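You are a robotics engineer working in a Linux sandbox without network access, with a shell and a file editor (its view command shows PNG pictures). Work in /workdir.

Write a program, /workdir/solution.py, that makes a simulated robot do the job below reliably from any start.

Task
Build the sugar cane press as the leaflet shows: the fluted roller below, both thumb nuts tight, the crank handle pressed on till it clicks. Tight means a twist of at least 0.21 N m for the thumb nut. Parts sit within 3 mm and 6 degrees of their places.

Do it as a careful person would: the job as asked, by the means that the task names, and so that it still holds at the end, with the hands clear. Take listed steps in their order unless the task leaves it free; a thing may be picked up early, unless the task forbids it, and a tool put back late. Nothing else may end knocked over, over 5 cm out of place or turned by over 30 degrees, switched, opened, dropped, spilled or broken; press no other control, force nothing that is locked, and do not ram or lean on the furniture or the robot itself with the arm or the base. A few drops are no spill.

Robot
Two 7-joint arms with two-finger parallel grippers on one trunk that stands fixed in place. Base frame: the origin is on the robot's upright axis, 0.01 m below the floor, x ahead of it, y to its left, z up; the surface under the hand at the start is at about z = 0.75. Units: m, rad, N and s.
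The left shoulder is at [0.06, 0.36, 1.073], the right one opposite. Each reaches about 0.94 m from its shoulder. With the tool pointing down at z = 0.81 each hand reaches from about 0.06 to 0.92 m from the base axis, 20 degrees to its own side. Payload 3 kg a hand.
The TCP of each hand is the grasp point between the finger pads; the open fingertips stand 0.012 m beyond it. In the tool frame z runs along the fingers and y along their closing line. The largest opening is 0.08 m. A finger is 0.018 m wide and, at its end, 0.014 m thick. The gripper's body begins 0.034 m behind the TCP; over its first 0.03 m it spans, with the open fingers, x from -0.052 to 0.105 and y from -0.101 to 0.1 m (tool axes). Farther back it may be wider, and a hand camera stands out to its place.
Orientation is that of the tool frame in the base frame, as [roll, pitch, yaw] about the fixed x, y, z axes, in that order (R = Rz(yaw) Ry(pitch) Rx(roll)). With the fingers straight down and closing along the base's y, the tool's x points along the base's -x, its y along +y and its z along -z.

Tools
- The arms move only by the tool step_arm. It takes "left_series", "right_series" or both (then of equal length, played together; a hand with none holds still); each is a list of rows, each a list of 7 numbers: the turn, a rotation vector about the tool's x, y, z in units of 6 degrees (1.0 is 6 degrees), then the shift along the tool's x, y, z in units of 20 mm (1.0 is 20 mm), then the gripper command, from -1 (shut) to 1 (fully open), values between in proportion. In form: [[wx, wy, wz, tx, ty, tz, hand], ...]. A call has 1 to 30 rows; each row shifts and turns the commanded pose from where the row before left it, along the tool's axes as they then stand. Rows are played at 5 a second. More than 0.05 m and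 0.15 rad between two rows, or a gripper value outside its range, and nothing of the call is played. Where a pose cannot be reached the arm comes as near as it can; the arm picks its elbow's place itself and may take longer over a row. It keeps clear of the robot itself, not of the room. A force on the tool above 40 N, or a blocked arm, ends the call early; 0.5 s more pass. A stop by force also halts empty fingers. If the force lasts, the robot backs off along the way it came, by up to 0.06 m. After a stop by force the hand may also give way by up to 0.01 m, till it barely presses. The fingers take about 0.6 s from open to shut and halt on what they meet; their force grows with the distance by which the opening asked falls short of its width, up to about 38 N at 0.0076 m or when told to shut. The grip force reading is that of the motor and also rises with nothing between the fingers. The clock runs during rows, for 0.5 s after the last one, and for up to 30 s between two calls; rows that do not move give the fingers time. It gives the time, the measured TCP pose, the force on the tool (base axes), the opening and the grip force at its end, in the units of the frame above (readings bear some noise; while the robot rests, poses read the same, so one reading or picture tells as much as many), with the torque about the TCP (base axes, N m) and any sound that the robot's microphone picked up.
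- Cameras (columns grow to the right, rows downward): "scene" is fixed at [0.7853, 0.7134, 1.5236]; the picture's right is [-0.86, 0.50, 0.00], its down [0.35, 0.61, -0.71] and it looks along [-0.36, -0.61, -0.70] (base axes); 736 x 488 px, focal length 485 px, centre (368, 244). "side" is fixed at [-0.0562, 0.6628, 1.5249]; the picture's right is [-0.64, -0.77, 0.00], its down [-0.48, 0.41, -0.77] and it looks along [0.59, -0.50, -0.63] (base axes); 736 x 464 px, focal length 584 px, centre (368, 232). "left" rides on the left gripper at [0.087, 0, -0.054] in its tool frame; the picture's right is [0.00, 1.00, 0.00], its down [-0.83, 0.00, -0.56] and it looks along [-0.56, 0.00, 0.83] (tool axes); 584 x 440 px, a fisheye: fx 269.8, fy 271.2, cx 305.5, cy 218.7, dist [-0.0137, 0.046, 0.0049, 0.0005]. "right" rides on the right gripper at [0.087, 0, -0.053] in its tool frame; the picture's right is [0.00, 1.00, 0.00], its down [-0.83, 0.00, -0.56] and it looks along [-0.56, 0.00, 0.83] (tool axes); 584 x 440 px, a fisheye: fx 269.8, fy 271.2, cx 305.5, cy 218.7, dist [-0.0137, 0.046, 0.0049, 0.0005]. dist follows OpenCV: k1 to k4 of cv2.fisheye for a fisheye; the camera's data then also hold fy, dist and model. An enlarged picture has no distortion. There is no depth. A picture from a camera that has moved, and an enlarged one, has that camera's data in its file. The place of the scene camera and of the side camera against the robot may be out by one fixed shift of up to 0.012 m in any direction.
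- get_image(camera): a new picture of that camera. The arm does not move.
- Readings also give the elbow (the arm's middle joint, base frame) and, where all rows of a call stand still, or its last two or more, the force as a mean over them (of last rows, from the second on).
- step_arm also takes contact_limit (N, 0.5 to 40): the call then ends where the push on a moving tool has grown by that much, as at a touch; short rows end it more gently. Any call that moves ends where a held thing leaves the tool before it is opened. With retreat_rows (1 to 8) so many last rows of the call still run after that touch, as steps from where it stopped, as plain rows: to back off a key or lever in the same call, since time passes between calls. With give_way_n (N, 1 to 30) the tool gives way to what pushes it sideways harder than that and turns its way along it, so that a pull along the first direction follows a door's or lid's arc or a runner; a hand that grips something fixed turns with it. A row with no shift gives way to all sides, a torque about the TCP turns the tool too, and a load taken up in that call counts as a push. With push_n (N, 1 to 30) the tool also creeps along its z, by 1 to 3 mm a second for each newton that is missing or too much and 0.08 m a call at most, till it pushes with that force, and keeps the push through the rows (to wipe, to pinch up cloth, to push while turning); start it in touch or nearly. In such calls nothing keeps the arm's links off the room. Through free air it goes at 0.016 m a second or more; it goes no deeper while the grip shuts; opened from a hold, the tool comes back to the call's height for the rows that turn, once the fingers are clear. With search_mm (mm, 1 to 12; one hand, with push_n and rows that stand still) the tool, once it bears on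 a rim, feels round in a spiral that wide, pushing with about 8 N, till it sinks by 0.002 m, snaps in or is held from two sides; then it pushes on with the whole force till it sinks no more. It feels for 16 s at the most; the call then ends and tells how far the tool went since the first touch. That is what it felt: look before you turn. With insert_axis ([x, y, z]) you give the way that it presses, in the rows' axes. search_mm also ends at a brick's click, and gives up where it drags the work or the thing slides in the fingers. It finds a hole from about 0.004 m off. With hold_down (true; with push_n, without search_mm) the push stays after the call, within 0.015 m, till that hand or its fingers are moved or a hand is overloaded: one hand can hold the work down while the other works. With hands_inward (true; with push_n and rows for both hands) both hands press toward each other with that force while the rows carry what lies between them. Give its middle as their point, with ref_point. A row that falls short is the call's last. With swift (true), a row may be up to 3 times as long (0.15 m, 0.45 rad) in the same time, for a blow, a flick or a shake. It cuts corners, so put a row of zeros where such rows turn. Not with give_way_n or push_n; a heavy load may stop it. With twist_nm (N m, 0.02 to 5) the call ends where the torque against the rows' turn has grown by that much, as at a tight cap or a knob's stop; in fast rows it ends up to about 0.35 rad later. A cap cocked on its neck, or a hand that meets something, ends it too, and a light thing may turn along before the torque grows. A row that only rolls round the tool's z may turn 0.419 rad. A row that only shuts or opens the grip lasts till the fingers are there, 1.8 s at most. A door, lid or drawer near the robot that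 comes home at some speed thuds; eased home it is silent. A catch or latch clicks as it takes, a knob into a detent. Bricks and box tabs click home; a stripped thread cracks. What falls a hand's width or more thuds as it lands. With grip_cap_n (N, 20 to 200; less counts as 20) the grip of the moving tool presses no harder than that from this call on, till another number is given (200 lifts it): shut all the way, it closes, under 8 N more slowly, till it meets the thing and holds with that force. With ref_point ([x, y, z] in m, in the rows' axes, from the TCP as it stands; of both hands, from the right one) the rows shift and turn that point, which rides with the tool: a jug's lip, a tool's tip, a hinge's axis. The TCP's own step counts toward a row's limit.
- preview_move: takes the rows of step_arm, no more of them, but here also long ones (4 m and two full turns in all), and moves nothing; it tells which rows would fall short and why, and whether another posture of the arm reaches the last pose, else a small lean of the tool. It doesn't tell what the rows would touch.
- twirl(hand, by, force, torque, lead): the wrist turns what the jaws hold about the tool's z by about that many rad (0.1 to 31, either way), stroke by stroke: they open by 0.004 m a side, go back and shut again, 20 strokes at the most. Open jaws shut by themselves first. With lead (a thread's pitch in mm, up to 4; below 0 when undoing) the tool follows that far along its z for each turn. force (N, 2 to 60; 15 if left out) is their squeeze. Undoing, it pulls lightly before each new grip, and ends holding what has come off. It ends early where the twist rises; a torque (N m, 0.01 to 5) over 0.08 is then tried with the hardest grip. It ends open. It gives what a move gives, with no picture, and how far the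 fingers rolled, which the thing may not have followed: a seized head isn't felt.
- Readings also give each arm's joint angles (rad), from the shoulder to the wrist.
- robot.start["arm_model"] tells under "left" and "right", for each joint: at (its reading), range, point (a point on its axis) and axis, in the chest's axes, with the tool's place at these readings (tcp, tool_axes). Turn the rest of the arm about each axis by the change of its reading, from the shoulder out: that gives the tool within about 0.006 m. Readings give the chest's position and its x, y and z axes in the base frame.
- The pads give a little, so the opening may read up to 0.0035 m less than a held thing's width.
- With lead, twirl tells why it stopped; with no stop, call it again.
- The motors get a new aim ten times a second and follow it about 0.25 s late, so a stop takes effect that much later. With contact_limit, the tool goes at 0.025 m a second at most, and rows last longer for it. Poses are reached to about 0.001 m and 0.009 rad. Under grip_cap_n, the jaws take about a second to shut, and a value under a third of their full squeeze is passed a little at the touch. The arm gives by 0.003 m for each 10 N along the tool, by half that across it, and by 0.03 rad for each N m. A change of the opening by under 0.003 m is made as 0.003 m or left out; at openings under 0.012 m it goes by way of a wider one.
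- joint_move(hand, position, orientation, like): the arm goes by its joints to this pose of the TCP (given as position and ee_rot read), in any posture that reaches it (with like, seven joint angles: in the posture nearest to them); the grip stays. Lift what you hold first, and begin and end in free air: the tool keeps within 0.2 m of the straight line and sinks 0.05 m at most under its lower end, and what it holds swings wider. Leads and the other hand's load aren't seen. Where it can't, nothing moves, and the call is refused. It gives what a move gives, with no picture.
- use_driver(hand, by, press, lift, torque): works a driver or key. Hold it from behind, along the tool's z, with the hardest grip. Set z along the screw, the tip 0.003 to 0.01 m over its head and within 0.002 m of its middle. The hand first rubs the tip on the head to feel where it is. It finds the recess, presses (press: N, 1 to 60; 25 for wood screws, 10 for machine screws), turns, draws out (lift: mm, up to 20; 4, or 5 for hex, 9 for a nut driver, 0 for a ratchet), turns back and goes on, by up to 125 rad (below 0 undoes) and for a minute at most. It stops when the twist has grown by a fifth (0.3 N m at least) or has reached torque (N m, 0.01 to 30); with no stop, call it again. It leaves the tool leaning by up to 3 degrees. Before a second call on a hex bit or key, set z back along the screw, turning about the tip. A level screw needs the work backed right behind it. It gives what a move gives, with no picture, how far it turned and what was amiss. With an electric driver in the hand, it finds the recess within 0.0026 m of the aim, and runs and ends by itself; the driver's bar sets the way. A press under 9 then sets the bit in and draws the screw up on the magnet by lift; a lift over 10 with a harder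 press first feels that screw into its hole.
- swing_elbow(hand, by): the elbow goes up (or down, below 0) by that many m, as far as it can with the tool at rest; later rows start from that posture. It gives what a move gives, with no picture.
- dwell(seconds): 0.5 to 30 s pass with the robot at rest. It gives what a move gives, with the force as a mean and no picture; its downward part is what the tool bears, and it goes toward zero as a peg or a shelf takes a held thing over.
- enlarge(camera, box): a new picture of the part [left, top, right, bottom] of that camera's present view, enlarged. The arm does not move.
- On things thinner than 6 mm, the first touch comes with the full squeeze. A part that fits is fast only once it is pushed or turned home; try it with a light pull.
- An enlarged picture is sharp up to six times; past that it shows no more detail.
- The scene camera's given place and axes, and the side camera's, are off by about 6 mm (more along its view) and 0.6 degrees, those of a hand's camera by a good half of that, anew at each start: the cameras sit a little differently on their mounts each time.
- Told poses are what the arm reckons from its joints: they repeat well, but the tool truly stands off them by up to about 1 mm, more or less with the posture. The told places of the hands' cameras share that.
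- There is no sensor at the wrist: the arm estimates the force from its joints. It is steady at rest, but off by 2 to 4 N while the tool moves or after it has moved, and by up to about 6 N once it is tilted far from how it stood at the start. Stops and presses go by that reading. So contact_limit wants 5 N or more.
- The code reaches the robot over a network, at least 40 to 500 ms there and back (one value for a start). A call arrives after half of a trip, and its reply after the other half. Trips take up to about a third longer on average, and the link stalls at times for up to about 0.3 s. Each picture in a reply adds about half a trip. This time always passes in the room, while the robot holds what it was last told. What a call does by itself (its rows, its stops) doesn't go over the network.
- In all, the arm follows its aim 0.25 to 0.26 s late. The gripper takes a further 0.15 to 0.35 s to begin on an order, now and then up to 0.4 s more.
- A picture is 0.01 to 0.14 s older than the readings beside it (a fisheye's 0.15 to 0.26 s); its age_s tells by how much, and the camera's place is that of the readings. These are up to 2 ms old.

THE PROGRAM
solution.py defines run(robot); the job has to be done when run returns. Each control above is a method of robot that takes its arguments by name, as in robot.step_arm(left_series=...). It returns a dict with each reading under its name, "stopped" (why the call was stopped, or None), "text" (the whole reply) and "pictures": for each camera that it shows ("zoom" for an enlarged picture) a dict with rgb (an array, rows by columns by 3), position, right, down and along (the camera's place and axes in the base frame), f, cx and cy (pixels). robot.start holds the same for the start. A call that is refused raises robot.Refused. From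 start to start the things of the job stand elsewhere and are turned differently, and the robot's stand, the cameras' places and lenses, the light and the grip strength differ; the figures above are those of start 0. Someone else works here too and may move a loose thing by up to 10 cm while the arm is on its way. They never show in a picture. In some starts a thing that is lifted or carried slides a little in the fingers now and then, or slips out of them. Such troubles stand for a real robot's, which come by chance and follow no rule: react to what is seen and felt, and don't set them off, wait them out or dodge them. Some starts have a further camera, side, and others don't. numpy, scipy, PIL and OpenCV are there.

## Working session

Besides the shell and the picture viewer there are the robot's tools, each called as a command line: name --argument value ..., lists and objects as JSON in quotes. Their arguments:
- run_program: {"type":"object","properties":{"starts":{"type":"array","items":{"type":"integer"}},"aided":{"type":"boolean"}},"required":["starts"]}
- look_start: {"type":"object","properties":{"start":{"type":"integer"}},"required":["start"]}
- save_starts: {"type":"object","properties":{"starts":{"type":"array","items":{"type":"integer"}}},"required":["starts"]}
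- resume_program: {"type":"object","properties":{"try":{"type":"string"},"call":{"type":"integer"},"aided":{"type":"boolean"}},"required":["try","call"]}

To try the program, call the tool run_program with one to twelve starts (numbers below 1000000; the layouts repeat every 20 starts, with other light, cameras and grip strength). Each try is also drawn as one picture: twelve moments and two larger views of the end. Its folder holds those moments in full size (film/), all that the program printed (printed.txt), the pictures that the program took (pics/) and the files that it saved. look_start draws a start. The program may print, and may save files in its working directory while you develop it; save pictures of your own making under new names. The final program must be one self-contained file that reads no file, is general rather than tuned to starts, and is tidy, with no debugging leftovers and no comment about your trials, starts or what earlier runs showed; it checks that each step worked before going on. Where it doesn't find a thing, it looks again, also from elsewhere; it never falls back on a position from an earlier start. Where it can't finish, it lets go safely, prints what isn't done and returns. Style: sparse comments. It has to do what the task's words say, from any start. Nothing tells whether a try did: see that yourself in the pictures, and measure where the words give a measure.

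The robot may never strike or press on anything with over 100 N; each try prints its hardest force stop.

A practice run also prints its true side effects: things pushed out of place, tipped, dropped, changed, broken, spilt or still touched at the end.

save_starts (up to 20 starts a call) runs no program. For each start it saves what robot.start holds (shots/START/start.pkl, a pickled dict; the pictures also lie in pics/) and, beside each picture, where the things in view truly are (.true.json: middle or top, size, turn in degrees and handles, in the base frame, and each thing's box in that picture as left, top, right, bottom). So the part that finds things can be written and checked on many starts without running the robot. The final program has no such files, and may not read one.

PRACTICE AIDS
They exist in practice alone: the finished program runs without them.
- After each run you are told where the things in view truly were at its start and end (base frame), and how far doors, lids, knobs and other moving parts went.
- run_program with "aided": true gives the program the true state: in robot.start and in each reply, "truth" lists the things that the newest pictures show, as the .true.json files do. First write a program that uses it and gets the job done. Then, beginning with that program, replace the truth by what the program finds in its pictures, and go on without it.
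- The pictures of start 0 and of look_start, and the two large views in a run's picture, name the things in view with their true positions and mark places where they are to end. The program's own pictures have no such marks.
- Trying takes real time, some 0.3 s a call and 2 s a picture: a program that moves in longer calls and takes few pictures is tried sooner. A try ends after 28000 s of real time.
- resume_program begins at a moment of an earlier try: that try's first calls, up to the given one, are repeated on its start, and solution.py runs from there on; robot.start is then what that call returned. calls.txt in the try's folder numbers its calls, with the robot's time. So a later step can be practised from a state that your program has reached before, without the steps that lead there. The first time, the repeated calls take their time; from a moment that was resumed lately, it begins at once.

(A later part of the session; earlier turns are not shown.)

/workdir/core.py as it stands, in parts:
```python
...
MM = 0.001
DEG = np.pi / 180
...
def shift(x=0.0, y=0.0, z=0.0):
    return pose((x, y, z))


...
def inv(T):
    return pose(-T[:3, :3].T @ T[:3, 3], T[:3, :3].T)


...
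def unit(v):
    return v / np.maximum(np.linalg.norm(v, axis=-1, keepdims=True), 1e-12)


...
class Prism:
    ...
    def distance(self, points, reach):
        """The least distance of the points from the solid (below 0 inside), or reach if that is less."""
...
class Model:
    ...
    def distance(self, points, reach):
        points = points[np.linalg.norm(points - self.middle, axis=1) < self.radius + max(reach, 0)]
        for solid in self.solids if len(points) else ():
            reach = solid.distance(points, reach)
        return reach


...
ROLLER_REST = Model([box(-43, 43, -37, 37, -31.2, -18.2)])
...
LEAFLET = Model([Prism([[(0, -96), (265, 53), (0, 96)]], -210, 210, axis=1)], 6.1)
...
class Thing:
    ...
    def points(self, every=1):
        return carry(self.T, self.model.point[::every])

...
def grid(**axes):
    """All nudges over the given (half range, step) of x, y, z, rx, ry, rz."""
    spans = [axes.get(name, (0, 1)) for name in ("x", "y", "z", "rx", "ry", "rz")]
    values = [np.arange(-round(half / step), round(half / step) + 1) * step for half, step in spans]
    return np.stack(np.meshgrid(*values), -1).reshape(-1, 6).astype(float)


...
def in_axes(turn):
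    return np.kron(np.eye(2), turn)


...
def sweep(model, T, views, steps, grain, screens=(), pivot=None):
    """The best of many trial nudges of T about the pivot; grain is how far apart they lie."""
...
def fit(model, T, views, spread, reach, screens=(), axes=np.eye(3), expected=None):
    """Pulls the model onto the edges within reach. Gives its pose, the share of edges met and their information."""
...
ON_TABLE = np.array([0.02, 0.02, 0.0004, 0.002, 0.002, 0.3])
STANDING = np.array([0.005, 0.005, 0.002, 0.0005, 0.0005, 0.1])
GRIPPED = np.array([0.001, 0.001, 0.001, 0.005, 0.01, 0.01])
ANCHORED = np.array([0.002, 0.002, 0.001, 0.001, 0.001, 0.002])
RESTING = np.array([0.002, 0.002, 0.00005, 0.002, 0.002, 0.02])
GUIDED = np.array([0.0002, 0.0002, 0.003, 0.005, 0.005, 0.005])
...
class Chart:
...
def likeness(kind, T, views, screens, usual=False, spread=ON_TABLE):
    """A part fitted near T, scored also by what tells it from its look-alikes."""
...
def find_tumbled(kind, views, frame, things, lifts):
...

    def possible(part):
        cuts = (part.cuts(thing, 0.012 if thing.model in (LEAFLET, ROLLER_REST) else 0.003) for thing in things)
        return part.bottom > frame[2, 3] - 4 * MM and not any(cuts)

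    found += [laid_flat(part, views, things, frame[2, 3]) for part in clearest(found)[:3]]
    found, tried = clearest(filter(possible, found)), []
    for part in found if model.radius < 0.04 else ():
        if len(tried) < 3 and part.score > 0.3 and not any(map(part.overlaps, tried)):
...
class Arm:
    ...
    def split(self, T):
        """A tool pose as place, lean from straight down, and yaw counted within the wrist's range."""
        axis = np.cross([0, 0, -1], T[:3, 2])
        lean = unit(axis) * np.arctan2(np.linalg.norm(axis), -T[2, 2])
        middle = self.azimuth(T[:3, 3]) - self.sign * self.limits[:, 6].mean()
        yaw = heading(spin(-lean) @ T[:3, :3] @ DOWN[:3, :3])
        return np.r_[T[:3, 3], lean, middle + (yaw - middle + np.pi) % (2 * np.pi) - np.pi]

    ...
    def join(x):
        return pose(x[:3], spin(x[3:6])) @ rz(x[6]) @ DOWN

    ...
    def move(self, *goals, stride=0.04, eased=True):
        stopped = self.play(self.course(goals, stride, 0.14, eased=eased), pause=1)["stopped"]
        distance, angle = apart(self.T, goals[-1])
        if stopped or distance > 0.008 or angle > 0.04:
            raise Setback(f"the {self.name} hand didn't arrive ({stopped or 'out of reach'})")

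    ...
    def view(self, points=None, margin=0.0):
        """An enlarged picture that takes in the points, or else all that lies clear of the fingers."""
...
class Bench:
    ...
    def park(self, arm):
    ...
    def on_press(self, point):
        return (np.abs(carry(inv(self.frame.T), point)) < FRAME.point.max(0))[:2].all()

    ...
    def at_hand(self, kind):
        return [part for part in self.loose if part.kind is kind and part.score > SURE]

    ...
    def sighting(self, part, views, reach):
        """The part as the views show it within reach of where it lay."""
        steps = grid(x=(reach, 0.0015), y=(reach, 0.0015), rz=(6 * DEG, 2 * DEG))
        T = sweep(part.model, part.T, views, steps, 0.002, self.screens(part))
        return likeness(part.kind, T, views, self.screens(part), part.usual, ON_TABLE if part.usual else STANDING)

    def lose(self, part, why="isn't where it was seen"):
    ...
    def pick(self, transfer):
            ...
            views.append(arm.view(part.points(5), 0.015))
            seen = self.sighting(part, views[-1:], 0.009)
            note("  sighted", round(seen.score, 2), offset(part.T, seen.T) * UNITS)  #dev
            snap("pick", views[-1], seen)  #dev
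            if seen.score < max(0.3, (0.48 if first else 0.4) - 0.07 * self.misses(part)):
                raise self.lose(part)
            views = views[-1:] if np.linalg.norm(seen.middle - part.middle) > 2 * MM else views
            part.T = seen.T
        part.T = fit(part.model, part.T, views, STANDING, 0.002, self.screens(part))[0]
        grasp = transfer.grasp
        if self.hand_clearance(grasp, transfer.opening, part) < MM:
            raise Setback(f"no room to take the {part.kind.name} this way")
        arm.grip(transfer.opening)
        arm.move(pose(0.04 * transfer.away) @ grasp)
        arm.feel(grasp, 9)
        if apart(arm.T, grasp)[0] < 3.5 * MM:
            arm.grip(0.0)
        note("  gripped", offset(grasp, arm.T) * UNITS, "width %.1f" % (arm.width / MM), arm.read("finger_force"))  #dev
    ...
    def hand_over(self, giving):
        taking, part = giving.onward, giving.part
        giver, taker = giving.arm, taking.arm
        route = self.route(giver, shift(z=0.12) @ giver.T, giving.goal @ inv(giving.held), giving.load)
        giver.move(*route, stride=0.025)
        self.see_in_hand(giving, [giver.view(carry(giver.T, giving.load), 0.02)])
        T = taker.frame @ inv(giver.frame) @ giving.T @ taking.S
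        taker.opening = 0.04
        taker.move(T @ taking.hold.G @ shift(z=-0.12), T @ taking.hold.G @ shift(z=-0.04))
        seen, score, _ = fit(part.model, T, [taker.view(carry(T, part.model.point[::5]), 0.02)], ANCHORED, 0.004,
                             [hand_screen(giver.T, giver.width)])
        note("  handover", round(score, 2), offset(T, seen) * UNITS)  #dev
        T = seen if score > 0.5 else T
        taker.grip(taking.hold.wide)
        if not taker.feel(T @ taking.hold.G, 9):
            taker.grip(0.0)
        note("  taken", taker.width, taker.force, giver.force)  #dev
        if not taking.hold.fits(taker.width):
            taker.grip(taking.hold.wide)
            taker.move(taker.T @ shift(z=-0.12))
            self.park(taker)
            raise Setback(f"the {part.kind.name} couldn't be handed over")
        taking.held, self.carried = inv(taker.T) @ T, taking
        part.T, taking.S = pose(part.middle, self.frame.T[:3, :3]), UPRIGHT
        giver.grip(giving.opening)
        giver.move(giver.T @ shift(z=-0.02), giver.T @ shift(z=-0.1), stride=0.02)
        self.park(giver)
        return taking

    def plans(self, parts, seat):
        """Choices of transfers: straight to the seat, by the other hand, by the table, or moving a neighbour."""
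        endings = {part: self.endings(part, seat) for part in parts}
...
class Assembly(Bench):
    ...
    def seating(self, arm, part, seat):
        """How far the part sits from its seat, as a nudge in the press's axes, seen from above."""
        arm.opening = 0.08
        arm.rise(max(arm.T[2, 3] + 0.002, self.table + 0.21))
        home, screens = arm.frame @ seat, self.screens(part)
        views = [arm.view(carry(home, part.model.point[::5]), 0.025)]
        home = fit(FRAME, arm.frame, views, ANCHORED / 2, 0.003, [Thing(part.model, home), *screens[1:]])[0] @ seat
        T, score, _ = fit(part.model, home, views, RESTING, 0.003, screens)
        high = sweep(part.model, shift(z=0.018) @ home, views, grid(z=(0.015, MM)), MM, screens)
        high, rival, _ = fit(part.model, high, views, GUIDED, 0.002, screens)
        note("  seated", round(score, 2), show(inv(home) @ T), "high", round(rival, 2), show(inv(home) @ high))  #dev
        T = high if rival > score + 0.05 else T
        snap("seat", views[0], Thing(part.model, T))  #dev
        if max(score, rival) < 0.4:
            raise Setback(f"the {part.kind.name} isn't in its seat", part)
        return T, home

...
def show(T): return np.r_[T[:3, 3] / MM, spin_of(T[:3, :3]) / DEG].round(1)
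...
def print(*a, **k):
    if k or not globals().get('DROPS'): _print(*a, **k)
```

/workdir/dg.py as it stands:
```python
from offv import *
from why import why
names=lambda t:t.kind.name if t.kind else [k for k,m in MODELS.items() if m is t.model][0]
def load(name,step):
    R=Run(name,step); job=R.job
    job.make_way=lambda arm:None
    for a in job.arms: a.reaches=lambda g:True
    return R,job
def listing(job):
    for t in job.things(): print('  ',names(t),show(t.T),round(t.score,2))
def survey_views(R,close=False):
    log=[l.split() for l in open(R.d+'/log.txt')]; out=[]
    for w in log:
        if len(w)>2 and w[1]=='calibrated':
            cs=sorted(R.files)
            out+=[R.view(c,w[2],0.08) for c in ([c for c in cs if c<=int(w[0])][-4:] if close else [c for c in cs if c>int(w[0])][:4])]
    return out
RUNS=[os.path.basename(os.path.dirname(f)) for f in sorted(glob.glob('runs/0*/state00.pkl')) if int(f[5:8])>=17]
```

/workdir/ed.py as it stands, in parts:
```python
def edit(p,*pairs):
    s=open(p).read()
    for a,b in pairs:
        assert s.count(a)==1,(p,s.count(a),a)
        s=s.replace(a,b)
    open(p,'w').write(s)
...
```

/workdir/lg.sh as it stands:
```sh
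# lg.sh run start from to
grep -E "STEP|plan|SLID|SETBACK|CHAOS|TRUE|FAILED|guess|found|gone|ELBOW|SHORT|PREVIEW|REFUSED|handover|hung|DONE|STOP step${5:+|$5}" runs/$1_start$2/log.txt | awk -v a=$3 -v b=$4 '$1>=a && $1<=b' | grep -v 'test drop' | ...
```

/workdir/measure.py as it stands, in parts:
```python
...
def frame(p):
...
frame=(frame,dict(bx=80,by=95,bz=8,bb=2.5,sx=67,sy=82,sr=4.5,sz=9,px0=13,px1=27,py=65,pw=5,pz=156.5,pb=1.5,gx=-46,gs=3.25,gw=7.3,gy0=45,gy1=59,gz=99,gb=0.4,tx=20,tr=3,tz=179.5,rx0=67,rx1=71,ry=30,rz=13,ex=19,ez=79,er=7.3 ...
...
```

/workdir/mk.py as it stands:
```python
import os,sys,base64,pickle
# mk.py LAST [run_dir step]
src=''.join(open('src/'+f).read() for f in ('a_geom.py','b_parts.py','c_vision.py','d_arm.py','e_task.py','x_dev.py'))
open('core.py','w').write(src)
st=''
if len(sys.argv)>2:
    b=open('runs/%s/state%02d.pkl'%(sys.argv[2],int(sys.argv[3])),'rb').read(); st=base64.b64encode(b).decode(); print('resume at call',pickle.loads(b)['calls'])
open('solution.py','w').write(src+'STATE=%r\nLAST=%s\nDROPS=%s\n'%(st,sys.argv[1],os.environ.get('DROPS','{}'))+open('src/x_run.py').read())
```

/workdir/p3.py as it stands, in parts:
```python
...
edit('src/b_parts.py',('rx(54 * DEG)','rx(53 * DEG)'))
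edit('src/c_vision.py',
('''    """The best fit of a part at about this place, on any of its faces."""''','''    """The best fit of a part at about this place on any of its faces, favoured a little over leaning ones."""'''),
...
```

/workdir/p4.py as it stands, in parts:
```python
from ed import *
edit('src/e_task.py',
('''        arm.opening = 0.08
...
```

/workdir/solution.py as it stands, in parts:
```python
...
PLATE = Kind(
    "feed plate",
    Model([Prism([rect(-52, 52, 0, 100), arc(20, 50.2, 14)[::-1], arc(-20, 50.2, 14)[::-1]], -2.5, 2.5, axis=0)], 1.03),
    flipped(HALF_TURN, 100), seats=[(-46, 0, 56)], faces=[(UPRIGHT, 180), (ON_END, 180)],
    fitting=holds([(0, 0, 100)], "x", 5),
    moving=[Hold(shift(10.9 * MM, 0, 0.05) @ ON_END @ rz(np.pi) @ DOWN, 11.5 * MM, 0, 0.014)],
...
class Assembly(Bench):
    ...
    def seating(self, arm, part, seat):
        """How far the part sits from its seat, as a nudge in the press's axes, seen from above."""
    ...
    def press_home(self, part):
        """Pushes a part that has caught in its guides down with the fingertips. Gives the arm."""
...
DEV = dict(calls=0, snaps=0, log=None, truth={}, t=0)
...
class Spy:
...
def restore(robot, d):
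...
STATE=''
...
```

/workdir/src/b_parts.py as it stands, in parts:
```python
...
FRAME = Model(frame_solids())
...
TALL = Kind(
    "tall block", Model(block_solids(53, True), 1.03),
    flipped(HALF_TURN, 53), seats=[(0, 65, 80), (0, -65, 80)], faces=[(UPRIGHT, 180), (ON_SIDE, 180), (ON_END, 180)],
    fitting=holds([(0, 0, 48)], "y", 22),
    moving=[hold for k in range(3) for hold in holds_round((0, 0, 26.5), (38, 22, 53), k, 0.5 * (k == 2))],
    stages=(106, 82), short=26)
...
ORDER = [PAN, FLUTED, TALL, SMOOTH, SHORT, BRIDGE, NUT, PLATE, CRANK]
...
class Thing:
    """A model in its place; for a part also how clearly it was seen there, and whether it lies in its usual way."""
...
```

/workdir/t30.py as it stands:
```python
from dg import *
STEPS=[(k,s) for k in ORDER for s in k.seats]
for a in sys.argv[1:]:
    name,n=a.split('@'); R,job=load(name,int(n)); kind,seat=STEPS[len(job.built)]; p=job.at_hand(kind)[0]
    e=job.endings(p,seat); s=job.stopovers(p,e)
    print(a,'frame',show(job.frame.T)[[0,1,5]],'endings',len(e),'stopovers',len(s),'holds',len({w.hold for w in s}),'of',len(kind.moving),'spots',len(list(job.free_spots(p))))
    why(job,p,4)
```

```bash
cd /workdir && for f in runs/0[2-4]*/log.txt; do awk -v f=$(basename $(dirname $f)) '/STEP/{st=$4" "$5} /carry/{c=$0} /STOP step/&&/held thing/{match($0,/row [0-9]+/); printf "%s %s @%s %s | %s", f, st, $1, substr($0,RSTART,RLENGTH), c; w=1; next} w&&/guess/{print " | " $0; w=0} END{if(w) print ""}' $f; done | sed -E 's/ +/ /g; s/_start/:/; s/guess [a-z]+ [a-z]+//; s/\.[0-9]*( |\])/\1/g' | cut -c1-190
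```

```text
020:112 top bridge @250 row 8 | 249 carry 27 [38, 38, 38, 38, 136, 195, 218, 218, 218]
021:106 short block @196 row 18 | 195 carry 32 [40, 40, 40, 40, 40, 40, 40, 79, 145, 197, 220]021_start106 short block @240 row 16 | 239 carry 24 [77, 89, 77, 89, 159, 163, 216, 220]021_star
021:114 crank handle @388 row 18 | 387 carry 23 [29, 30, 30, 29, 29, 43, 43, 113]
021:116 tall block @138 row 20 | 137 carry 37 [68, 162, 183, 174, 141, 125, 85, 89, 71, 71, 70, 69, 74]
021:118 tall block @146 row 5 | 145 carry 27 [62, 78, 63, 149, 160, 163, 164, 242, 242]021_start118 thumb nut @323 row 5 | 322 carry 27 [29, 30, 30, 41, 43, 45, 167, 194, 209]
023:110 feed plate @362 row 4 | 361 carry 37 [138, 138, 114, 114, 114, 114, 114, 114, 144, 162, 165, 214, 218]
026:110 feed plate @454 row 4 | 453 carry 22 [29, 37, 45, 52, 57, 59, 59, 199]026_start110 feed plate @483 row 4 | 482 carry 24 [29, 35, 43, 51, 57, 60, 60, 60]
030:136 tall block @655 row 21 | 654 carry 35 [62, 63, 64, 65, 65, 65, 65, 64, 132, 147, 242, 242]030_start136 tall block @720 row 4 | 719 carry 41 [86, 86, 81, 141, 173, 167, 119, 143, 130,
031:140 short block @252 row 18 | 251 carry 39 [53, 81, 40, 40, 40, 41, 41, 42, 160, 199, 199, 198, 220] | 262  0 [-97 306 0 -0 -0 149]
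031:140 top bridge @312 row 26 | 311 carry 23 [38, 38, 53, 136, 218, 218, 218, 218] | 325  0 [-146 -37 2 -0 0 15 ]
031:140 thumb nut @375 row 17 | 374 carry 28 [64, 66, 64, 56, 145, 165, 191, 209, 210, 213] | 385  0 [ 89 -163 2 -10 -7 15]
031:140 thumb nut @461 row 7 | 460 carry 64 [30, 30, 51, 55, 55, 78, 56, 50, 31, 31, 31, 31, 31, 30, 30, 30, 30, 30, 30, 187, 210, 213] | 471  0 [-113 -319 1 -9 -1 -4]
031:140 thumb nut @538 row 15 | 537 carry 42 [41, 124, 124, 53, 40, 36, 36, 36, 81, 81, 80, 67, 36, 35] | 548  0 [ -85 -179 1 -15 8 74]
031:142 short block @384 row 28 | 383 carry 41 [39, 39, 39, 39, 39, 39, 39, 39, 39, 48, 79, 145, 207, 219] | 394  0 [-150 217 1 1 1 1 ]
031:142 top bridge @471 row 13 | 470 carry 25 [38, 58, 59, 159, 196, 218, 218, 218, 221] | 481  0 [ 0 205 1 -0 0 98]
031:142 feed plate @624 row 4 | 623 carry 34 [138, 138, 113, 113, 113, 113, 113, 123, 213, 213, 278, 218] | 636  0 [110 333 6 0 0 164]
031:154 top bridge @245 row 11 | 244 carry 25 [38, 38, 38, 136, 218, 218, 218, 218, 220] | 255  0 [ -7 226 -0 0 -0 80]
031:154 feed plate @419 row 23 | 418 carry 36 [138, 138, 138, 114, 114, 114, 114, 114, 124, 150, 165, 300] | 429  0 [-119 71 7 -79 59 74]
031:156 tall block @129 row 23 | 128 carry 26 [62, 62, 86, 87, 87, 87, 144, 242, 242] | 139  0 [ 94 163 9 81 44 43]
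031:156 tall block @241 row 5 | 240 carry 26 [62, 62, 62, 62, 112, 118, 182, 242, 242] | 251  0 [-157 173 10 90 -1 -0]
031:156 short block @333 row 6 | 332 carry 41 [39, 39, 57, 57, 44, 39, 39, 39, 39, 39, 90, 146, 207, 219] | 343  0 [-149 -97 -0 -0 0 14]
031:156 short block @363 row 21 | 362 carry 29 [40, 40, 40, 40, 40, 40, 78, 136, 208, 220] | 373  0 [-97 163 -1 -0 -1 -1]
031:158 short block @220 row 8 | 219 carry 44 [40, 40, 40, 40, 40, 40, 40, 40, 40, 40, 40, 106, 171, 220, 220] | 230  0 [-175 113 -0 -0 -1 14]
032:163 top bridge @573 row 7 | 572 carry 26 [38, 38, 38, 132, 137, 218, 218, 218, 218] | 584  0 [ 57 241 0 0 -0 88]
032:169 fluted roller @152 row 8 | 151 carry 20 [51, 106, 177, 217, 220, 219, 216] | 162  0 [ 0 -187 23 -0 -13 -5]
032:169 crank handle @950 row 5 | 949 carry 19 [29, 29, 29, 39, 51, 117, 83] | 960  0 [-167 -283 11 -1 1 5]
032:179 fluted roller @227 row 6 | 173 carry 50 [54, 54, 54, 126, 168, 160, 160, 93, 93, 93, 93, 90, 66, 66, 62, 40, 40] | 237  0 [ 165 -154 21 0 2 -4]
032:179 tall block @380 row 14 | 379 carry 28 [35, 42, 49, 56, 63, 67, 69, 69, 68, 79] | 390  0 [-168 21 11 73 62 62]
035:197 tall block @116 row 16 | 115 carry 40 [62, 91, 64, 65, 75, 77, 65, 64, 64, 81, 86, 178, 242, 233] | 126  0 [ 81 212 11 36 105 105]
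036:202 thumb nut @326 row 11 | 325 carry 27 [30, 30, 30, 30, 30, 160, 193, 208, 210] | 336  0 [135 -77 -0 -0 -0 -4]
036:214 short block @222 row 9 | 221 carry 36 [43, 49, 65, 42, 59, 59, 48, 48, 39, 126, 197, 219] | 232  0 [-152 46 11 89 -10 -10]
036:214 short block @294 row 27 | 293 carry 61 [41, 49, 49, 49, 60, 41, 41, 41, 69, 69, 41, 41, 41, 41, 41, 41, 41, 159, 171, 221, 213] | 304  0 [-127 -22 0 0 -0 22]
037:220 juice pan @101 row 19 | 100 carry 43 [40, 60, 58, 39, 40, 41, 42, 43, 43, 59, 59, 216, 216, 216, 135] | 113  0 [-71 268 2 -5 -2 144]
037:220 short block @523 row 13 | 522 carry 24 [38, 39, 39, 105, 129, 137, 219, 219] | 533  0 [-133 53 -0 -0 0 160]
037:220 feed plate @858 row 10 | 857 carry 24 [191, 237, 229, 214, 276, 286, 285, 299] | 870  0 [ 93 287 2 -23 87 23]
037:232 juice pan @98 row 15 | 97 carry 19 [37, 56, 156, 216, 216, 216, 135] | 108  0 [-61 133 4 -5 -0 11]
037:232 juice pan @128 row 12 | 127 carry 17 [41, 160, 216, 216, 216, 216] | 138  0 [-52 165 0 1 -0 7 ]
037:232 feed plate @1014 row 7 | 1013 carry 32 [40, 43, 43, 43, 44, 44, 50, 59, 63, 63, 88] | 1026  0 [ -36 393 29 -139 8 106]
037:234 short block @568 row 20 | 567 carry 40 [36, 45, 40, 39, 46, 52, 57, 58, 58, 54, 50, 41, 38, 50] | 578  0 [-138 288 10 40 -101 -101]
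037:234 short block @600 row 22 | 599 carry 22 [34, 42, 43, 42, 42, 42, 39, 50] | 610  0 [-139 334 -0 -0 -0 85]
037:238 tall block @338 row 8 | 337 carry 36 [62, 63, 64, 65, 65, 105, 112, 72, 146, 153, 218, 242] | 348  0 [ 35 -17 45 -81 52 49]
039:308 juice pan @89 row 30 | 88 carry 27 [38, 81, 81, 79, 63, 75, 155, 155, 136] | 105  0 [ 19 -2 12 -4 0 176]
039:308 juice pan @126 row 7 | 124 carry 40 [37, 50, 37, 51, 57, 57, 57, 81, 81, 68, 69, 133, 69, 50] | 136  0 [-102 17 18 145 103 -0]
041:202 juice pan @295 row 6 | 294 carry 30 [35, 56, 56, 56, 56, 56, 160, 160, 215, 215] | 305  0 [-159 -22 -0 -2 -2 153]
```

```bash
cd /workdir && bash lg.sh 040 251 440 600 'seated|lowered|sighted' | head -36; bash lg.sh 040 249 490 545 'seated|lowered|sighted|in hand' | head -22
```

```text
 441 sighted 0.97 [-0.11 0.28 -0.24 0. -0. 0.03]
 452 plan right cost 0.32 width 0.022 [343. 25. 783. -1. 14. 0. 5.] [ 524. -227. 863. -1. 14. 0. 5.]
 455 sighted 0.86 [ 1.22 0.21 0.63 -0.01 -0. 0.48]
 457 sighted 0.91 [-0.35 -0.07 0.12 -0. -0.01 -0.08]
 470 lowered [-0.5 0.6 4.5 -0.1 -0. -0. ] [0.9 2.4 1. ] wanted 5
 474 seated 0.82 [-0.1 -0.2 0. 0. 0. -1.4] high 0.81 [-0.1 -0. 0.2 0.2 -0.1 -1. ]
 474 STEP 4 smooth roller 1040.7 1682
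 474 plan right cost 0.30 width 0.048 [ 569. -412. 767. -0. -0. -0. -75.] [ 519. -162. 870. 0. 0. 0. 95.]
 477 sighted 0.78 [-1.54 0.25 1.59 0.11 0.03 -0.02]
 479 sighted 0.81 [-0.18 -0.09 0.57 0.1 0.03 0.06]
 486 CHAOS 32 32 [ 0.4 -0.1 174.1 -0.3 -0.1 0.1]
 491 TRUE smooth roller (0, -10, 137) [108. 165.] -96 tilt 93
 491 seated 0.39 [ 0.3 0.5 0. -0. -0. -0.3] high 0.39 [-0.2 -0.1 4.1 -0.2 0. -0.1]
 491 SETBACK the smooth roller isn't in its seat
 501 guess smooth roller 0 False
 510 guess smooth roller 0.31 [ 178.8 -11.8 59.8 -59.4 11.3 -168.8]
 522 guess smooth roller 0.39 [ 59.3 -47.7 34.7 2.9 -8.3 -0.2]
 535 guess smooth roller 0.49 [41.7 7.2 30.1 -1.4 7.5 -1. ]
 557 gone thumb nut 0.51
 557 guess smooth roller 0.44 [ 51.9 -15.5 44.4 2.8 7.2 0.5]
 570 guess smooth roller 0.35 [ 52.4 41.3 59.3 6.6 -30.6 -1.3]
 583 guess smooth roller 0.33 [ 54.3 43.9 30.9 -1.2 -31.2 0.1]
 597 guess smooth roller 0.31 [ 49.3 28.3 76.5 -12.3 -2.6 -2.3]
 502 gone thumb nut 0.6
 502 gone thumb nut 0.73
 502 gone short block 0.25
 502 guess juice pan 0.27 [144.9 -40.8 40.9 -0.6 -26.6 -2. ]
 515 gone short block 0.2
 515 guess juice pan 0.23 [-194.9 264. 10.7 9.1 -2.4 87. ]
 515 SETBACK no juice pan is in sight
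 515 FAILED 0 no juice pan is in sight
 515 STEP 1 fluted roller 1146.0 2018
 515 plan right cost 0.16 width 0.0474 [ 723. -510. 770. 0. 0. 0. 114.] [ 649. -234. 816. 0. 0. 0. 93.]
 519 sighted 0.72 [ 1.69 -3.46 -0.26 0.03 0.01 -0.71]
 521 sighted 0.66 [-0.05 0.37 -0.05 0.04 0.02 0.04]
 527 CHAOS 29 29 [ 0.7 1.4 172.5 -0.4 -0.4 -0.1]
 532 TRUE fluted roller (2, -24, 84) [ 45. 122.] -174 tilt 86
 532 seated 0.47 [ 0.2 -0.3 0. -0. -0. -0. ] high 0.49 [ 0.2 0.1 3.7 -0.2 0. 0. ]
 532 STEP 2 tall block 1192.8 2051
 532 plan left cost 0.32 width 0.022 [573. 39. 783. -13. 5. 0. 69.] [ 645. -161. 863. 1. -14. 0. -177.]
 537 sighted 0.89 [-0.54 0.03 -0.05 -0.01 0.01 -0. ]
 539 sighted 0.91 [ 0.45 0.11 -0.27 0.01 0.03 -0.13]
```

```bash
cd /workdir && cat > t31.py <<'E'
from dg import *
STEPS=[(k,s) for k in ORDER for s in k.seats]
runs=['040_start251','040_start249']+[os.path.basename(d) for d in sorted(glob.glob('runs/03[56]_*'))]
for name in runs[int(sys.argv[1])::2]:
    out=[]
    for l in open(f'runs/{name}/log.txt'):
        w=l.split()
        if len(w)<3: continue
        if w[1]=='STEP': step=int(w[2])
        if w[1]=='plan': hand=w[2]
        if w[1]=='seated' and step in (0,1,4,7):
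            R,job=load(name,step); kind,seat=STEPS[step]; v=R.view(int(w[0]),hand,0.08); views=[v]; arm=v.arm
            screens=[s for s in job.screens() if s.kind is not kind]; model=kind.model
            home=fit(FRAME,arm.frame,views,ANCHORED/2,0.003,[Thing(model,arm.frame@seat),*screens[1:]])[0]@seat
            T,score,_=fit(model,home,views,RESTING,0.003,screens)
            steps=grid(y=(0.012,0.0015),z=(0.015,0.0015),rx=(4*DEG,2*DEG))@in_axes(home[:3,:3]).T
            high=sweep(model,shift(z=0.018)@home,views,steps,0.0015,screens)
            high,rival,_=fit(model,high,views,GRIPPED,0.002,screens)
            out.append('%s %.2f/%.2f'%(kind.name[:2],score,rival)+(' '+str(show(inv(home)@high)) if rival>score+0.03 else ''))
    print(name,*out,flush=True)
E
export OMP_NUM_THREADS=1; (python3 t31.py 0 > o1.txt & python3 t31.py 1 > o2.txt; wait; sort o1.txt o2.txt | sed -E 's/ +/ /g')
```

```text
Traceback (most recent call last):
  File "/workdir/t31.py", line 12, in <module>
    R,job=load(name,step); kind,seat=STEPS[step]; v=R.view(int(w[0]),hand,0.08); views=[v]; arm=v.arm
                                                    ~~~~~~^^^^^^^^^^^^^^^^^^^^^
  File "/workdir/offv.py", line 13, in view
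    f=s.files[call]; p=json.load(open(f[:-3]+'json')); p['rgb']=cv2.imread(f)[...,::-1]
      ~~~~~~~^^^^^^
KeyError: 532
Traceback (most recent call last):
  File "/workdir/t31.py", line 12, in <module>
    R,job=load(name,step); kind,seat=STEPS[step]; v=R.view(int(w[0]),hand,0.08); views=[v]; arm=v.arm
                                                    ~~~~~~^^^^^^^^^^^^^^^^^^^^^
  File "/workdir/offv.py", line 13, in view
    f=s.files[call]; p=json.load(open(f[:-3]+'json')); p['rgb']=cv2.imread(f)[...,::-1]
      ~~~~~~~^^^^^^
KeyError: 71
```

```bash
cd /workdir && sed -i 's/v=R.view(int(w\[0\]),hand,0.08)/v=R.view(max(c for c in R.files if c<=int(w[0])),hand,0.08)/' t31.py; export OMP_NUM_THREADS=1; (python3 t31.py 0 > o1.txt & python3 t31.py 1 > o2.txt; wait; sort o1.txt o2.txt | sed -E 's/ +/ /g')
```

```text
035_start181 ju 0.95/0.83 fl 0.69/0.67 sm 0.83/0.59 to 0.89/0.82
035_start183 ju 0.95/0.68 fl 0.76/0.72 sm 0.81/0.83 to 0.93/0.87
035_start185 ju 0.93/0.99 [ 0.8 -0.2 1. -0.2 -0.8 0.1] fl 0.65/0.76 [-0.2 0.4 2.1 1.4 0.1 0. ] sm 0.77/0.79 to 0.93/0.81
035_start187 ju 0.98/0.85 fl 0.77/0.70 sm 0.81/0.86 [-0.4 0.1 1. -1.2 0.3 -0.1] to 0.93/0.84
035_start189 ju 0.98/0.67 fl 0.80/0.77 sm 0.81/0.80 to 0.89/0.62
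035_start191 ju 0.94/0.94 fl 0.79/0.77 sm 0.82/0.62 to 0.91/0.58
035_start193 ju 0.97/0.82 fl 0.70/0.71 sm 0.80/0.85 [ 0.4 -0.2 0.9 -1.1 -0.5 0.1] to 0.93/0.72
035_start195 ju 0.95/0.78 fl 0.76/0.77 sm 0.84/0.80 to 0.93/0.66
035_start197 ju 0.98/0.84 fl 0.78/0.78 sm 0.76/0.81 [ 0.4 0.3 0.4 -0.5 0.1 -0.3] to 0.91/0.63
035_start199 ju 0.95/0.82 fl 0.71/0.74 sm 0.84/0.51 to 0.92/0.75
036_start200 ju 0.97/0.99 fl 0.73/0.78 [ 0.1 -0.3 1.2 -0. -0. 0. ] sm 0.75/0.85 [ 0.1 -0.5 0.9 -1.3 0.2 -0. ] to 0.94/0.86
036_start202 ju 0.95/0.76 fl 0.73/0.65 sm 0.79/0.75 to 0.88/0.61
036_start204 ju 0.98/0.82 fl 0.76/0.73 sm 0.83/0.80 to 0.90/0.68
036_start206 ju 0.93/0.86 fl 0.70/0.77 [-0.1 0. 2. 1.6 0.1 0.1] sm 0.82/0.83 to 0.93/0.78
036_start208 ju 0.91/0.98 [ 0.4 1. 0.8 -0.2 -0.1 0.1] fl 0.80/0.79 sm 0.76/0.75 to 0.87/0.61
036_start210 ju 0.94/0.82 fl 0.82/0.80 sm 0.80/0.83 to 0.91/0.70
036_start212 ju 0.93/0.85 fl 0.75/0.69 sm 0.79/0.60 to 0.94/0.66
036_start214 ju 0.97/0.86 fl 0.80/0.77 sm 0.86/0.86 to 0.93/0.64
036_start216 ju 0.97/0.77 fl 0.73/0.66 sm 0.83/0.76 to 0.87/0.70
036_start218 ju 0.98/0.99 fl 0.81/0.80 sm 0.83/0.79 to 0.91/0.79
040_start249 fl 0.47/0.76 [ 0.2 -7.4 4.9 -2.1 0.1 -0.2]
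040_start251 ju 0.12/0.11 ju 0.92/0.91 fl 0.78/0.77 sm 0.39/0.76 [-0.3 -8.9 4.5 -2.2 -0.1 -0.2] to 0.07/0.24 [ -0.3 -11.1 15.8 -1.9 0.1 -0.5]
```

```bash
cd /workdir && cat > /tmp/e.py <<'E'
from ed import *
edit('src/e_task.py',
("""        high = sweep(part.model, shift(z=0.018) @ home, views, grid(z=(0.015, MM)), MM, screens)
        high, rival, _ = fit(part.model, high, views, GUIDED, 0.002, screens)
""","""        steps, spread, doubt = grid(z=(0.015, MM)), GUIDED, 0.05
        if not part.kind.short:
            steps, spread, doubt = grid(y=(0.012, 0.0015), z=(0.015, 0.0015), rx=(4 * DEG, 2 * DEG)), GRIPPED, 0.17
        high = sweep(part.model, shift(z=0.018) @ home, views, steps @ in_axes(home[:3, :3]).T, MM, screens)
        high, rival, _ = fit(part.model, high, views, spread, 0.002, screens)
"""),
("rival > score + 0.05 else T","rival > score + doubt else T"),
('''"""How far the part sits from its seat, as a nudge in the press's axes, seen from above."""''','''"""The part's pose and that of its seat, seen from above."""'''),
("""        return likeness(part.kind, T, views, self.screens(part), part.usual, ON_TABLE if part.usual else STANDING)
""","""        spread = ON_TABLE if part.usual or abs(part.bottom - self.table) < MM else STANDING
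        return likeness(part.kind, T, views, self.screens(part), part.usual, spread)
"""),
("""        part.T = fit(part.model, part.T, views, STANDING, 0.002, self.screens(part))[0]
""","""        if np.linalg.norm(np.cross(*(unit(view.T[:3, 3] - part.middle) for view in (views[0], views[-1])))) > 0.15:
            part.T = fit(part.model, part.T, views, STANDING, 0.002, self.screens(part))[0]
"""),
("""        self.park(giver)
        return taking
""","""        self.park(giver)
        above = shift(z=0.08) @ taker.T
        taker.move(above, taker.join(taker.split(above) * [1, 1, 1, 0, 0, 0, 1]), stride=0.025)
        return taking
"""))
edit('src/c_vision.py',
("""    def possible(part):
        cuts = (part.cuts(thing, 0.012 if thing.model in (LEAFLET, ROLLER_REST) else 0.003) for thing in things)
        return part.bottom > frame[2, 3] - 4 * MM and not any(cuts)
""","""    def possible(part):
        height = part.bottom - frame[2, 3]
        borne = height < 0.012 or any(min(part.distance(thing.points(2), 0.008), thing.distance(part.points(2), 0.008))
                                      < 0.008 for thing in things)
        cuts = (part.cuts(thing, 0.012 if thing.model in (LEAFLET, ROLLER_REST) else 0.003) for thing in things)
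        return borne and height > -4 * MM and not any(cuts)
"""))
E
PYTHONPATH=. python3 /tmp/e.py; python3 mk.py 12; python3 - <<'E'
from core import *
cam=np.array([0.087,0,-0.054])
for d in (0.0,0.02,0.05):
  for y in (0.04,0):
    print(d,y,np.linalg.norm(np.cross(unit(cam+[0,y,-0.09-d]),unit(cam+[0,0,-0.055-d]))),np.linalg.norm(np.cross(unit(cam+[0,y,-0.09-d]),unit(cam+[0,0,-0.09-d]))))
print([np.linalg.norm(np.cross(unit(cam+[0,y+0.064,-0.1]),unit(cam+[0,0.064,-0.065]))) for y in (0.04,-0.04,0)])
E
```

```text
0.0 0.04 0.2635215322461726 0.23130663357542802
0.0 0 0.1297764573365519 0.0
0.02 0.04 0.23448580493927995 0.21062844575220346
0.02 0 0.10541459895237332 0.0
0.05 0.04 0.20053626559335624 0.1848901890595306
0.05 0 0.07901806186868221 0.0
[np.float64(0.15970638392641912), np.float64(0.2924649582589337), np.float64(0.12505377053156755)]
```

```bash
cd /workdir && cat > /tmp/e.py <<'E'
from ed import *
edit('src/e_task.py',
("""        if np.linalg.norm(np.cross(*(unit(view.T[:3, 3] - part.middle) for view in (views[0], views[-1])))) > 0.15:
            part.T = fit(""","""        part.T = fit("""))
E
PYTHONPATH=. python3 /tmp/e.py; bash par.sh t12.py cases30.pkl | sed -E 's/ gone.*//' | paste - - | column -t -s$'\t' | cut -c1-150
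```

```text
bash: column: command not found
```

```bash
cd /workdir && sort -k1,1n -k2,2n o1.txt o2.txt | sed -E 's/ gone.*//; s/ [0-9]+s / /; s/ +/ /g' | awk '{ if ($0 !~ /^[0-9]+ [0-9]+ [a-z ]+ (0\.[6-9]|1\.0)[0-9]\(e[0-3] /) print; else n++ } END{print n, "good"}'; python3 mk.py 12 039_start303 10; grep -n "" runs/038_start303/calls.txt | sed -n '368,376p' | cut -c1-60
```

```text
120 864 tall hidden 0.73(e445 t89/0) |
121 67 juice |
123 1203 short 0.95(e193 t29/0) | 0.77(e1 t179/180)
136 114 flute 0.48(e1 t0/90) | 0.10(e197 t31/90)
136 601 tall 0.69(e13 t89/90) | 0.68(e5 t90/90)
138 1466 tall 0.83(e4 t89/90) | 0.61(e7 t89/90)
39 good
resume at call 342
368:368 1001.6 s step_arm
369:369 1003.2 s step_arm
370:370 1004.8 s step_arm
371:371 1004.9 s enlarge
372:372 1006.5 s step_arm
373:373 1008.4 s step_arm
374:374 1012.3 s joint_move
375:375 1016.2 s preview_move
376:376 1020.3 s step_arm
```

```bash
cd /workdir && cat runs/038_start303/printed.txt | head; grep -E "STEP 10" -A3 runs/039_start303/log.txt | cut -c1-150; cat >> solution.py <<'E'
def run(robot):
    DEV.update(log=open('log.txt', 'w'), calls=0); robot = Spy(robot)
    job = restore(robot, pickle.loads(base64.b64decode(STATE)))
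    job.loose = [p for p in job.loose if p.kind is not PLATE]
    seat = PLATE.seats[0]; part = Thing(PLATE.model, job.frame.T @ seat, PLATE)
    arm = min(job.arms, key=lambda a: np.linalg.norm(a.T[:3, 3] - job.frame.middle))
    job.seating(arm, part, seat)
    job.seating(job.press_home(part), part, seat)
    for a in job.arms: job.park(a)
E
```

```text
Trying again: the feed plate sits 16.0 mm off.
Trying again: the feed plate can't be taken as it seems to lie.
Trying again: the feed plate can't be taken as it seems to lie.
Trying again: the feed plate can't be taken as it seems to lie.
Trying again: the feed plate can't be taken as it seems to lie.
Trying again: the feed plate can't be taken as it seems to lie.
Trying again: the feed plate can't be taken as it seems to lie.
Giving up: the feed plate can't be taken as it seems to lie.
Not done: feed plate, crank handle.
 342 STEP 10 feed plate 950.6 820
 342   plan left  cost 0.72 width 0.005 [636. 183. 849.  -0.   0.   0.  72.] [ 484. -224.  900.   -0.    0.    0.  -94.]
 347   sighted 0.79 [-0.91 -1.07  0.29  0.02  0.04  0.35]
 349   sighted 0.89 [-0.15 -0.59  0.66  0.04  0.    0.1 ]
```

resume_program --try "038_start303" --call 371 --aided true

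```text
start 303: the program ran to its end; ended at 1025 s after 11 calls; force stops 0; side effects: none; picture: runs/043_start303/film.png
truly, at the start (base frame, m): juice pan middle [0.476, 0.138, 0.758], turned 35.0 degrees; fluted roller middle [0.55, -0.503, 0.775], turned 171.0 degrees; smooth roller middle [0.635, -0.49, 0.775], turned 174.0 degrees; tall block middle [0.686, -0.157, 0.77], turned 22.0 degrees; short block middle [0.702, -0.078, 0.755], turned -66.0 degrees; tall block middle [0.538, -0.067, 0.77], turned -168.0 degrees; short block middle [0.476, -0.074, 0.755], turned 49.0 degrees; top bridge middle [0.636, 0.015, 0.757], turned -4.0 degrees; feed plate middle [0.635, 0.182, 0.8], turned -108.0 degrees; thumb nut middle [0.406, -0.086, 0.754], turned -43.0 degrees; thumb nut middle [0.389, -0.362, 0.754], turned 80.0 degrees; crank handle middle [0.434, -0.615, 0.756], turned -41.0 degrees; plate rest middle [0.635, 0.182, 0.756], turned -108.0 degrees; cane press leaflet middle [0.811, -0.384, 0.876], turned -95.0 degrees; roller rest middle [0.593, -0.488, 0.75], turned -93.0 degrees
truly, at the end (base frame, m): juice pan middle [0.53, -0.227, 0.766], turned 86.0 degrees; fluted roller middle [0.528, -0.243, 0.823], turned -4.0 degrees; smooth roller middle [0.529, -0.227, 0.876], turned 176.0 degrees; tall block middle [0.524, -0.292, 0.85], turned -94.0 degrees; short block middle [0.534, -0.162, 0.888], turned -95.0 degrees; tall block middle [0.534, -0.162, 0.85], turned 86.0 degrees; short block middle [0.524, -0.292, 0.888], turned -95.0 degrees; top bridge middle [0.529, -0.227, 0.914], turned -94.0 degrees; feed plate middle [0.483, -0.223, 0.85], turned 86.0 degrees; thumb nut middle [0.554, -0.163, 0.919], turned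 -52.0 degrees; thumb nut middle [0.505, -0.29, 0.919], turned -30.0 degrees; crank handle middle [0.434, -0.615, 0.756], turned -41.0 degrees
```

```bash
cd /workdir && cat runs/043_start303/log.txt | sed -E 's/ +/ /g'; for f in runs/03[56]*/log.txt; do awk '/STEP 10/{f=1} /STEP 11/{f=0} f&&/lowered/{l=$0} END{print l}' $f; done | sed -E 's/ +/ /g' | cut -c1-90 | head -8
```

```text
 345 seated 0.54 [-0.1 -0.9 0. 0. -0. 0.6] high 0.9 [ 0. 0. 15.9 0.1 -0.2 0.7]
 348 pressed [ 0.07 -0.5 -3.16 -0.03 -0.3 -0.15] [-0.4 -0.3 10.8]
 351 seated 0.87 [-0. 0.7 0. 0. 0.2 0.2] high 0.32 [ 0.1 0.2 18.5 -0.1 0.3 -0. ]
 393 lowered [-0.2 -0.1 25. -0.2 0.2 0.3] [-0.6 1.4 3.6] wanted 26
 374 lowered [ 0.1 -0.2 25.2 -0.2 -0.2 0. ] [0.1 0.6 1. ] wanted 25
 386 lowered [ 0.6 0.5 23.8 0.2 0. 0.1] [-0.1 -0.7 -5.8] wanted 24
 367 lowered [-0.2 -0.4 23.7 0.1 0.2 0. ] [ 0.1 0.2 -2.4] wanted 24
 391 lowered [ 0.1 -0.5 23.4 0. 0. -0.2] [0.6 1.9 0.1] wanted 24
 395 lowered [ 0.1 -0.1 23.6 0. -0.3 -0.1] [ 1.4 0.2 -2. ] wanted 23
 377 lowered [ 0.6 -0.1 24.7 0. -0.3 0. ] [ 0.8 -2.1 -1. ] wanted 24
 379 lowered [ 0.1 0.6 22.7 0.2 -0.1 -0. ] [-0.3 -0.7 -0.9] wanted 23
```

```bash
cd /workdir && python3 mk.py 12; python3 t30.py 040_start251@327 040_start241@832 040_start245@1091 037_start236@1196 040_start241@482 | sed -E 's/np.float64//g; s/ +/ /g; s/\.0\b//g' | grep -v any
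```

```text
040_start251@327 frame [ 518.8 -161.8 4.7] endings 31 stopovers 576 holds 96 of 102 spots 3
 ok 20 FRAME [0.6, 0] 0.038 [-0, 0, 0, -1] [0, 0, 45]
 ok 20 FRAME [0.6, 0] 0.038 [-0, 0, 0, 179] [0, 0, 45]
 ok 20 FRAME [0.1, 0.1] 0.038 [0, 18, 0, -1] [0, 0, 45]
 ok 20 FRAME [1.2, 0.3] 0.038 [-0, -18, -0, 179] [0, 0, 45]
040_start241@832 frame [ 522.2 -216.2 -4.9] endings 7 stopovers 336 holds 56 of 70 spots 3
 ok -1.3 LEAFL [inf, 1.6] 0.027800000000000002 [-18, -50, -0, 160] [0, 4, 2]
 ok -2.5 thumb [inf, 1.1] 0.027800000000000002 [-3, -35, -0, 175] [0, 0, 8]
 ok -2.9 LEAFL [inf, 0.9] 0.027800000000000002 [-12, -33, -0, 160] [0, 4, 2]
 ok -2.9 LEAFL [inf, 0.9] 0.027800000000000002 [-12, -33, -0, -20] [0, 4, 2]
040_start245@1091 frame [498. -50.3 -3. ] endings 39 stopovers 126 holds 21 of 45 spots 3
 ok 0.8 LEAFL [0.6, inf] 0.048 [-5, -14, -0, 121] [0, 30, 2]
 ok 0.8 LEAFL [1, inf] 0.048 [-5, -14, -0, -59] [0, 30, 2]
 ok -1.6 LEAFL [0.4, inf] 0.048 [-16, -20, -0, 120] [0, 15, 2]
 ok -1.8 FRAME [0.8, inf] 0.048 [-16, -20, -0, 120] [0, 30, 2]
037_start236@1196 frame [ 724.4 -163.3 1.7] endings 80 stopovers 624 holds 104 of 184 spots 3
 ok 1.5 FRAME [0.3, inf] 0.024 [33, -21, 0, -125] [0, -7, -5]
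 ok 1.2 FRAME [0.3, inf] 0.024 [26, -16, 0, -125] [0, -7, -5]
 ok 0.8 FRAME [0.5, inf] 0.024 [20, -12, 0, -125] [0, -7, -5]
 ok -0.6 FRAME [0.7, inf] 0.024 [13, -7, 0, -125] [0, -7, -5]
040_start241@482 frame [ 522.2 -216.2 -4.9] endings 44 stopovers 126 holds 21 of 45 spots 3
 ok -3.2 flute [0.5, 0.6] 0.048 [-28, 24, 0, -80] [0, 30, 2]
 ok -3.2 flute [0.3, inf] 0.048 [-28, 24, 0, 100] [0, 30, 2]
 ok -3.8 FRAME [0.2, inf] 0.048 [-3, 27, 0, -86] [0, 30, 2]
 ok -3.8 FRAME [0.2, inf] 0.048 [-3, 27, 0, 94] [0, 30, 2]
```

```bash
cd /workdir && bash lg.sh 040 251 195 260 sighted; cat > t32.py <<'E'
from dg import *
R,job=load('040_start251',327); F=job.frame.T
for p in job.at_hand(TALL): print(show(inv(F)@p.T),round(p.score,2),job.on_press(p.middle))
E
python3 t32.py
```

```text
 197 guess tall block 0.5 [-24.8 -23.9 141.1 -82.3 67.2 61.7]
 218 guess tall block 0.6 [-45.1 14.2 30.2 90. 0.1 0.1]
 227 found tall block [ 12.9 21.2 41.9 103.6 11.1 -4. ] 0.78
 227 SETBACK the tall block can't be taken as it seems to lie
 236 guess tall block 0.29 [ 36.2 32.4 32. 84.4 29.6 -31.2]
 245 guess tall block 0.4 [-18.5 -21.5 140.1 -60.1 44.7 77.8]
 257 guess tall block 0.38 [ -26.8 -290. -3.2 -0. -0. 12.2]
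[-139.7   11.2    1.4   -0.1    0.1   84.6] 0.65 False
[ 12.9  21.2  41.9 103.6  11.1  -4. ] 0.78 True
```

```bash
cd /workdir && ls && wc -l src/*.py && cat final.py
```

```text
__pycache__
build.sh
cases.py
cases30.pkl
chk.py
core.py
dg.py
ed.py
eye0.pkl
final.py
frames.pkl
l0.txt
l1.txt
lay.py
lg.sh
lib0.py
m1.py
m2.py
m3.py
marg.py
measure.py
mk.py
mont.py
o1.txt
o2.txt
off.py
offv.py
p1.py
p2.py
p3.py
p4.py
par.sh
pics
runs
shots
solution.py
src
src_v1
src_v2
src_v3
src_v4
src_v5
src_v6
src_v7
src_v8
start0
starts.txt
sumc.py
t1.py
t10.py
t11.py
t12.py
t13.py
t14.py
t15.py
t16.py
t17.py
t18.py
t19.py
t2.py
t20.py
t21.py
t22.py
t23.py
t24.py
t25.py
t26.py
t27.py
t28.py
t29.py
t3.py
t30.py
t31.py
t32.py
t4.py
t5.py
t6.py
t7.py
t8.py
t9.py
tile.py
tr.py
tri.py
why.py
   249 src/a_geom.py
   248 src/b_parts.py
   428 src/c_vision.py
   204 src/d_arm.py
   890 src/e_task.py
    54 src/x_collect.py
    75 src/x_dev.py
    23 src/x_run.py
  2171 total
import re
src=''.join(open('src/'+f).read() for f in ('a_geom.py','b_parts.py','c_vision.py','d_arm.py','e_task.py'))
src=''.join(l for l in src.splitlines(True) if not l.rstrip().endswith('#dev'))
src=re.sub(r'\n+(# -{20})',r'\n\n\n\1',src).rstrip()+'\n'
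open('solution.py','w').write(src); print(len(src.splitlines()))
```

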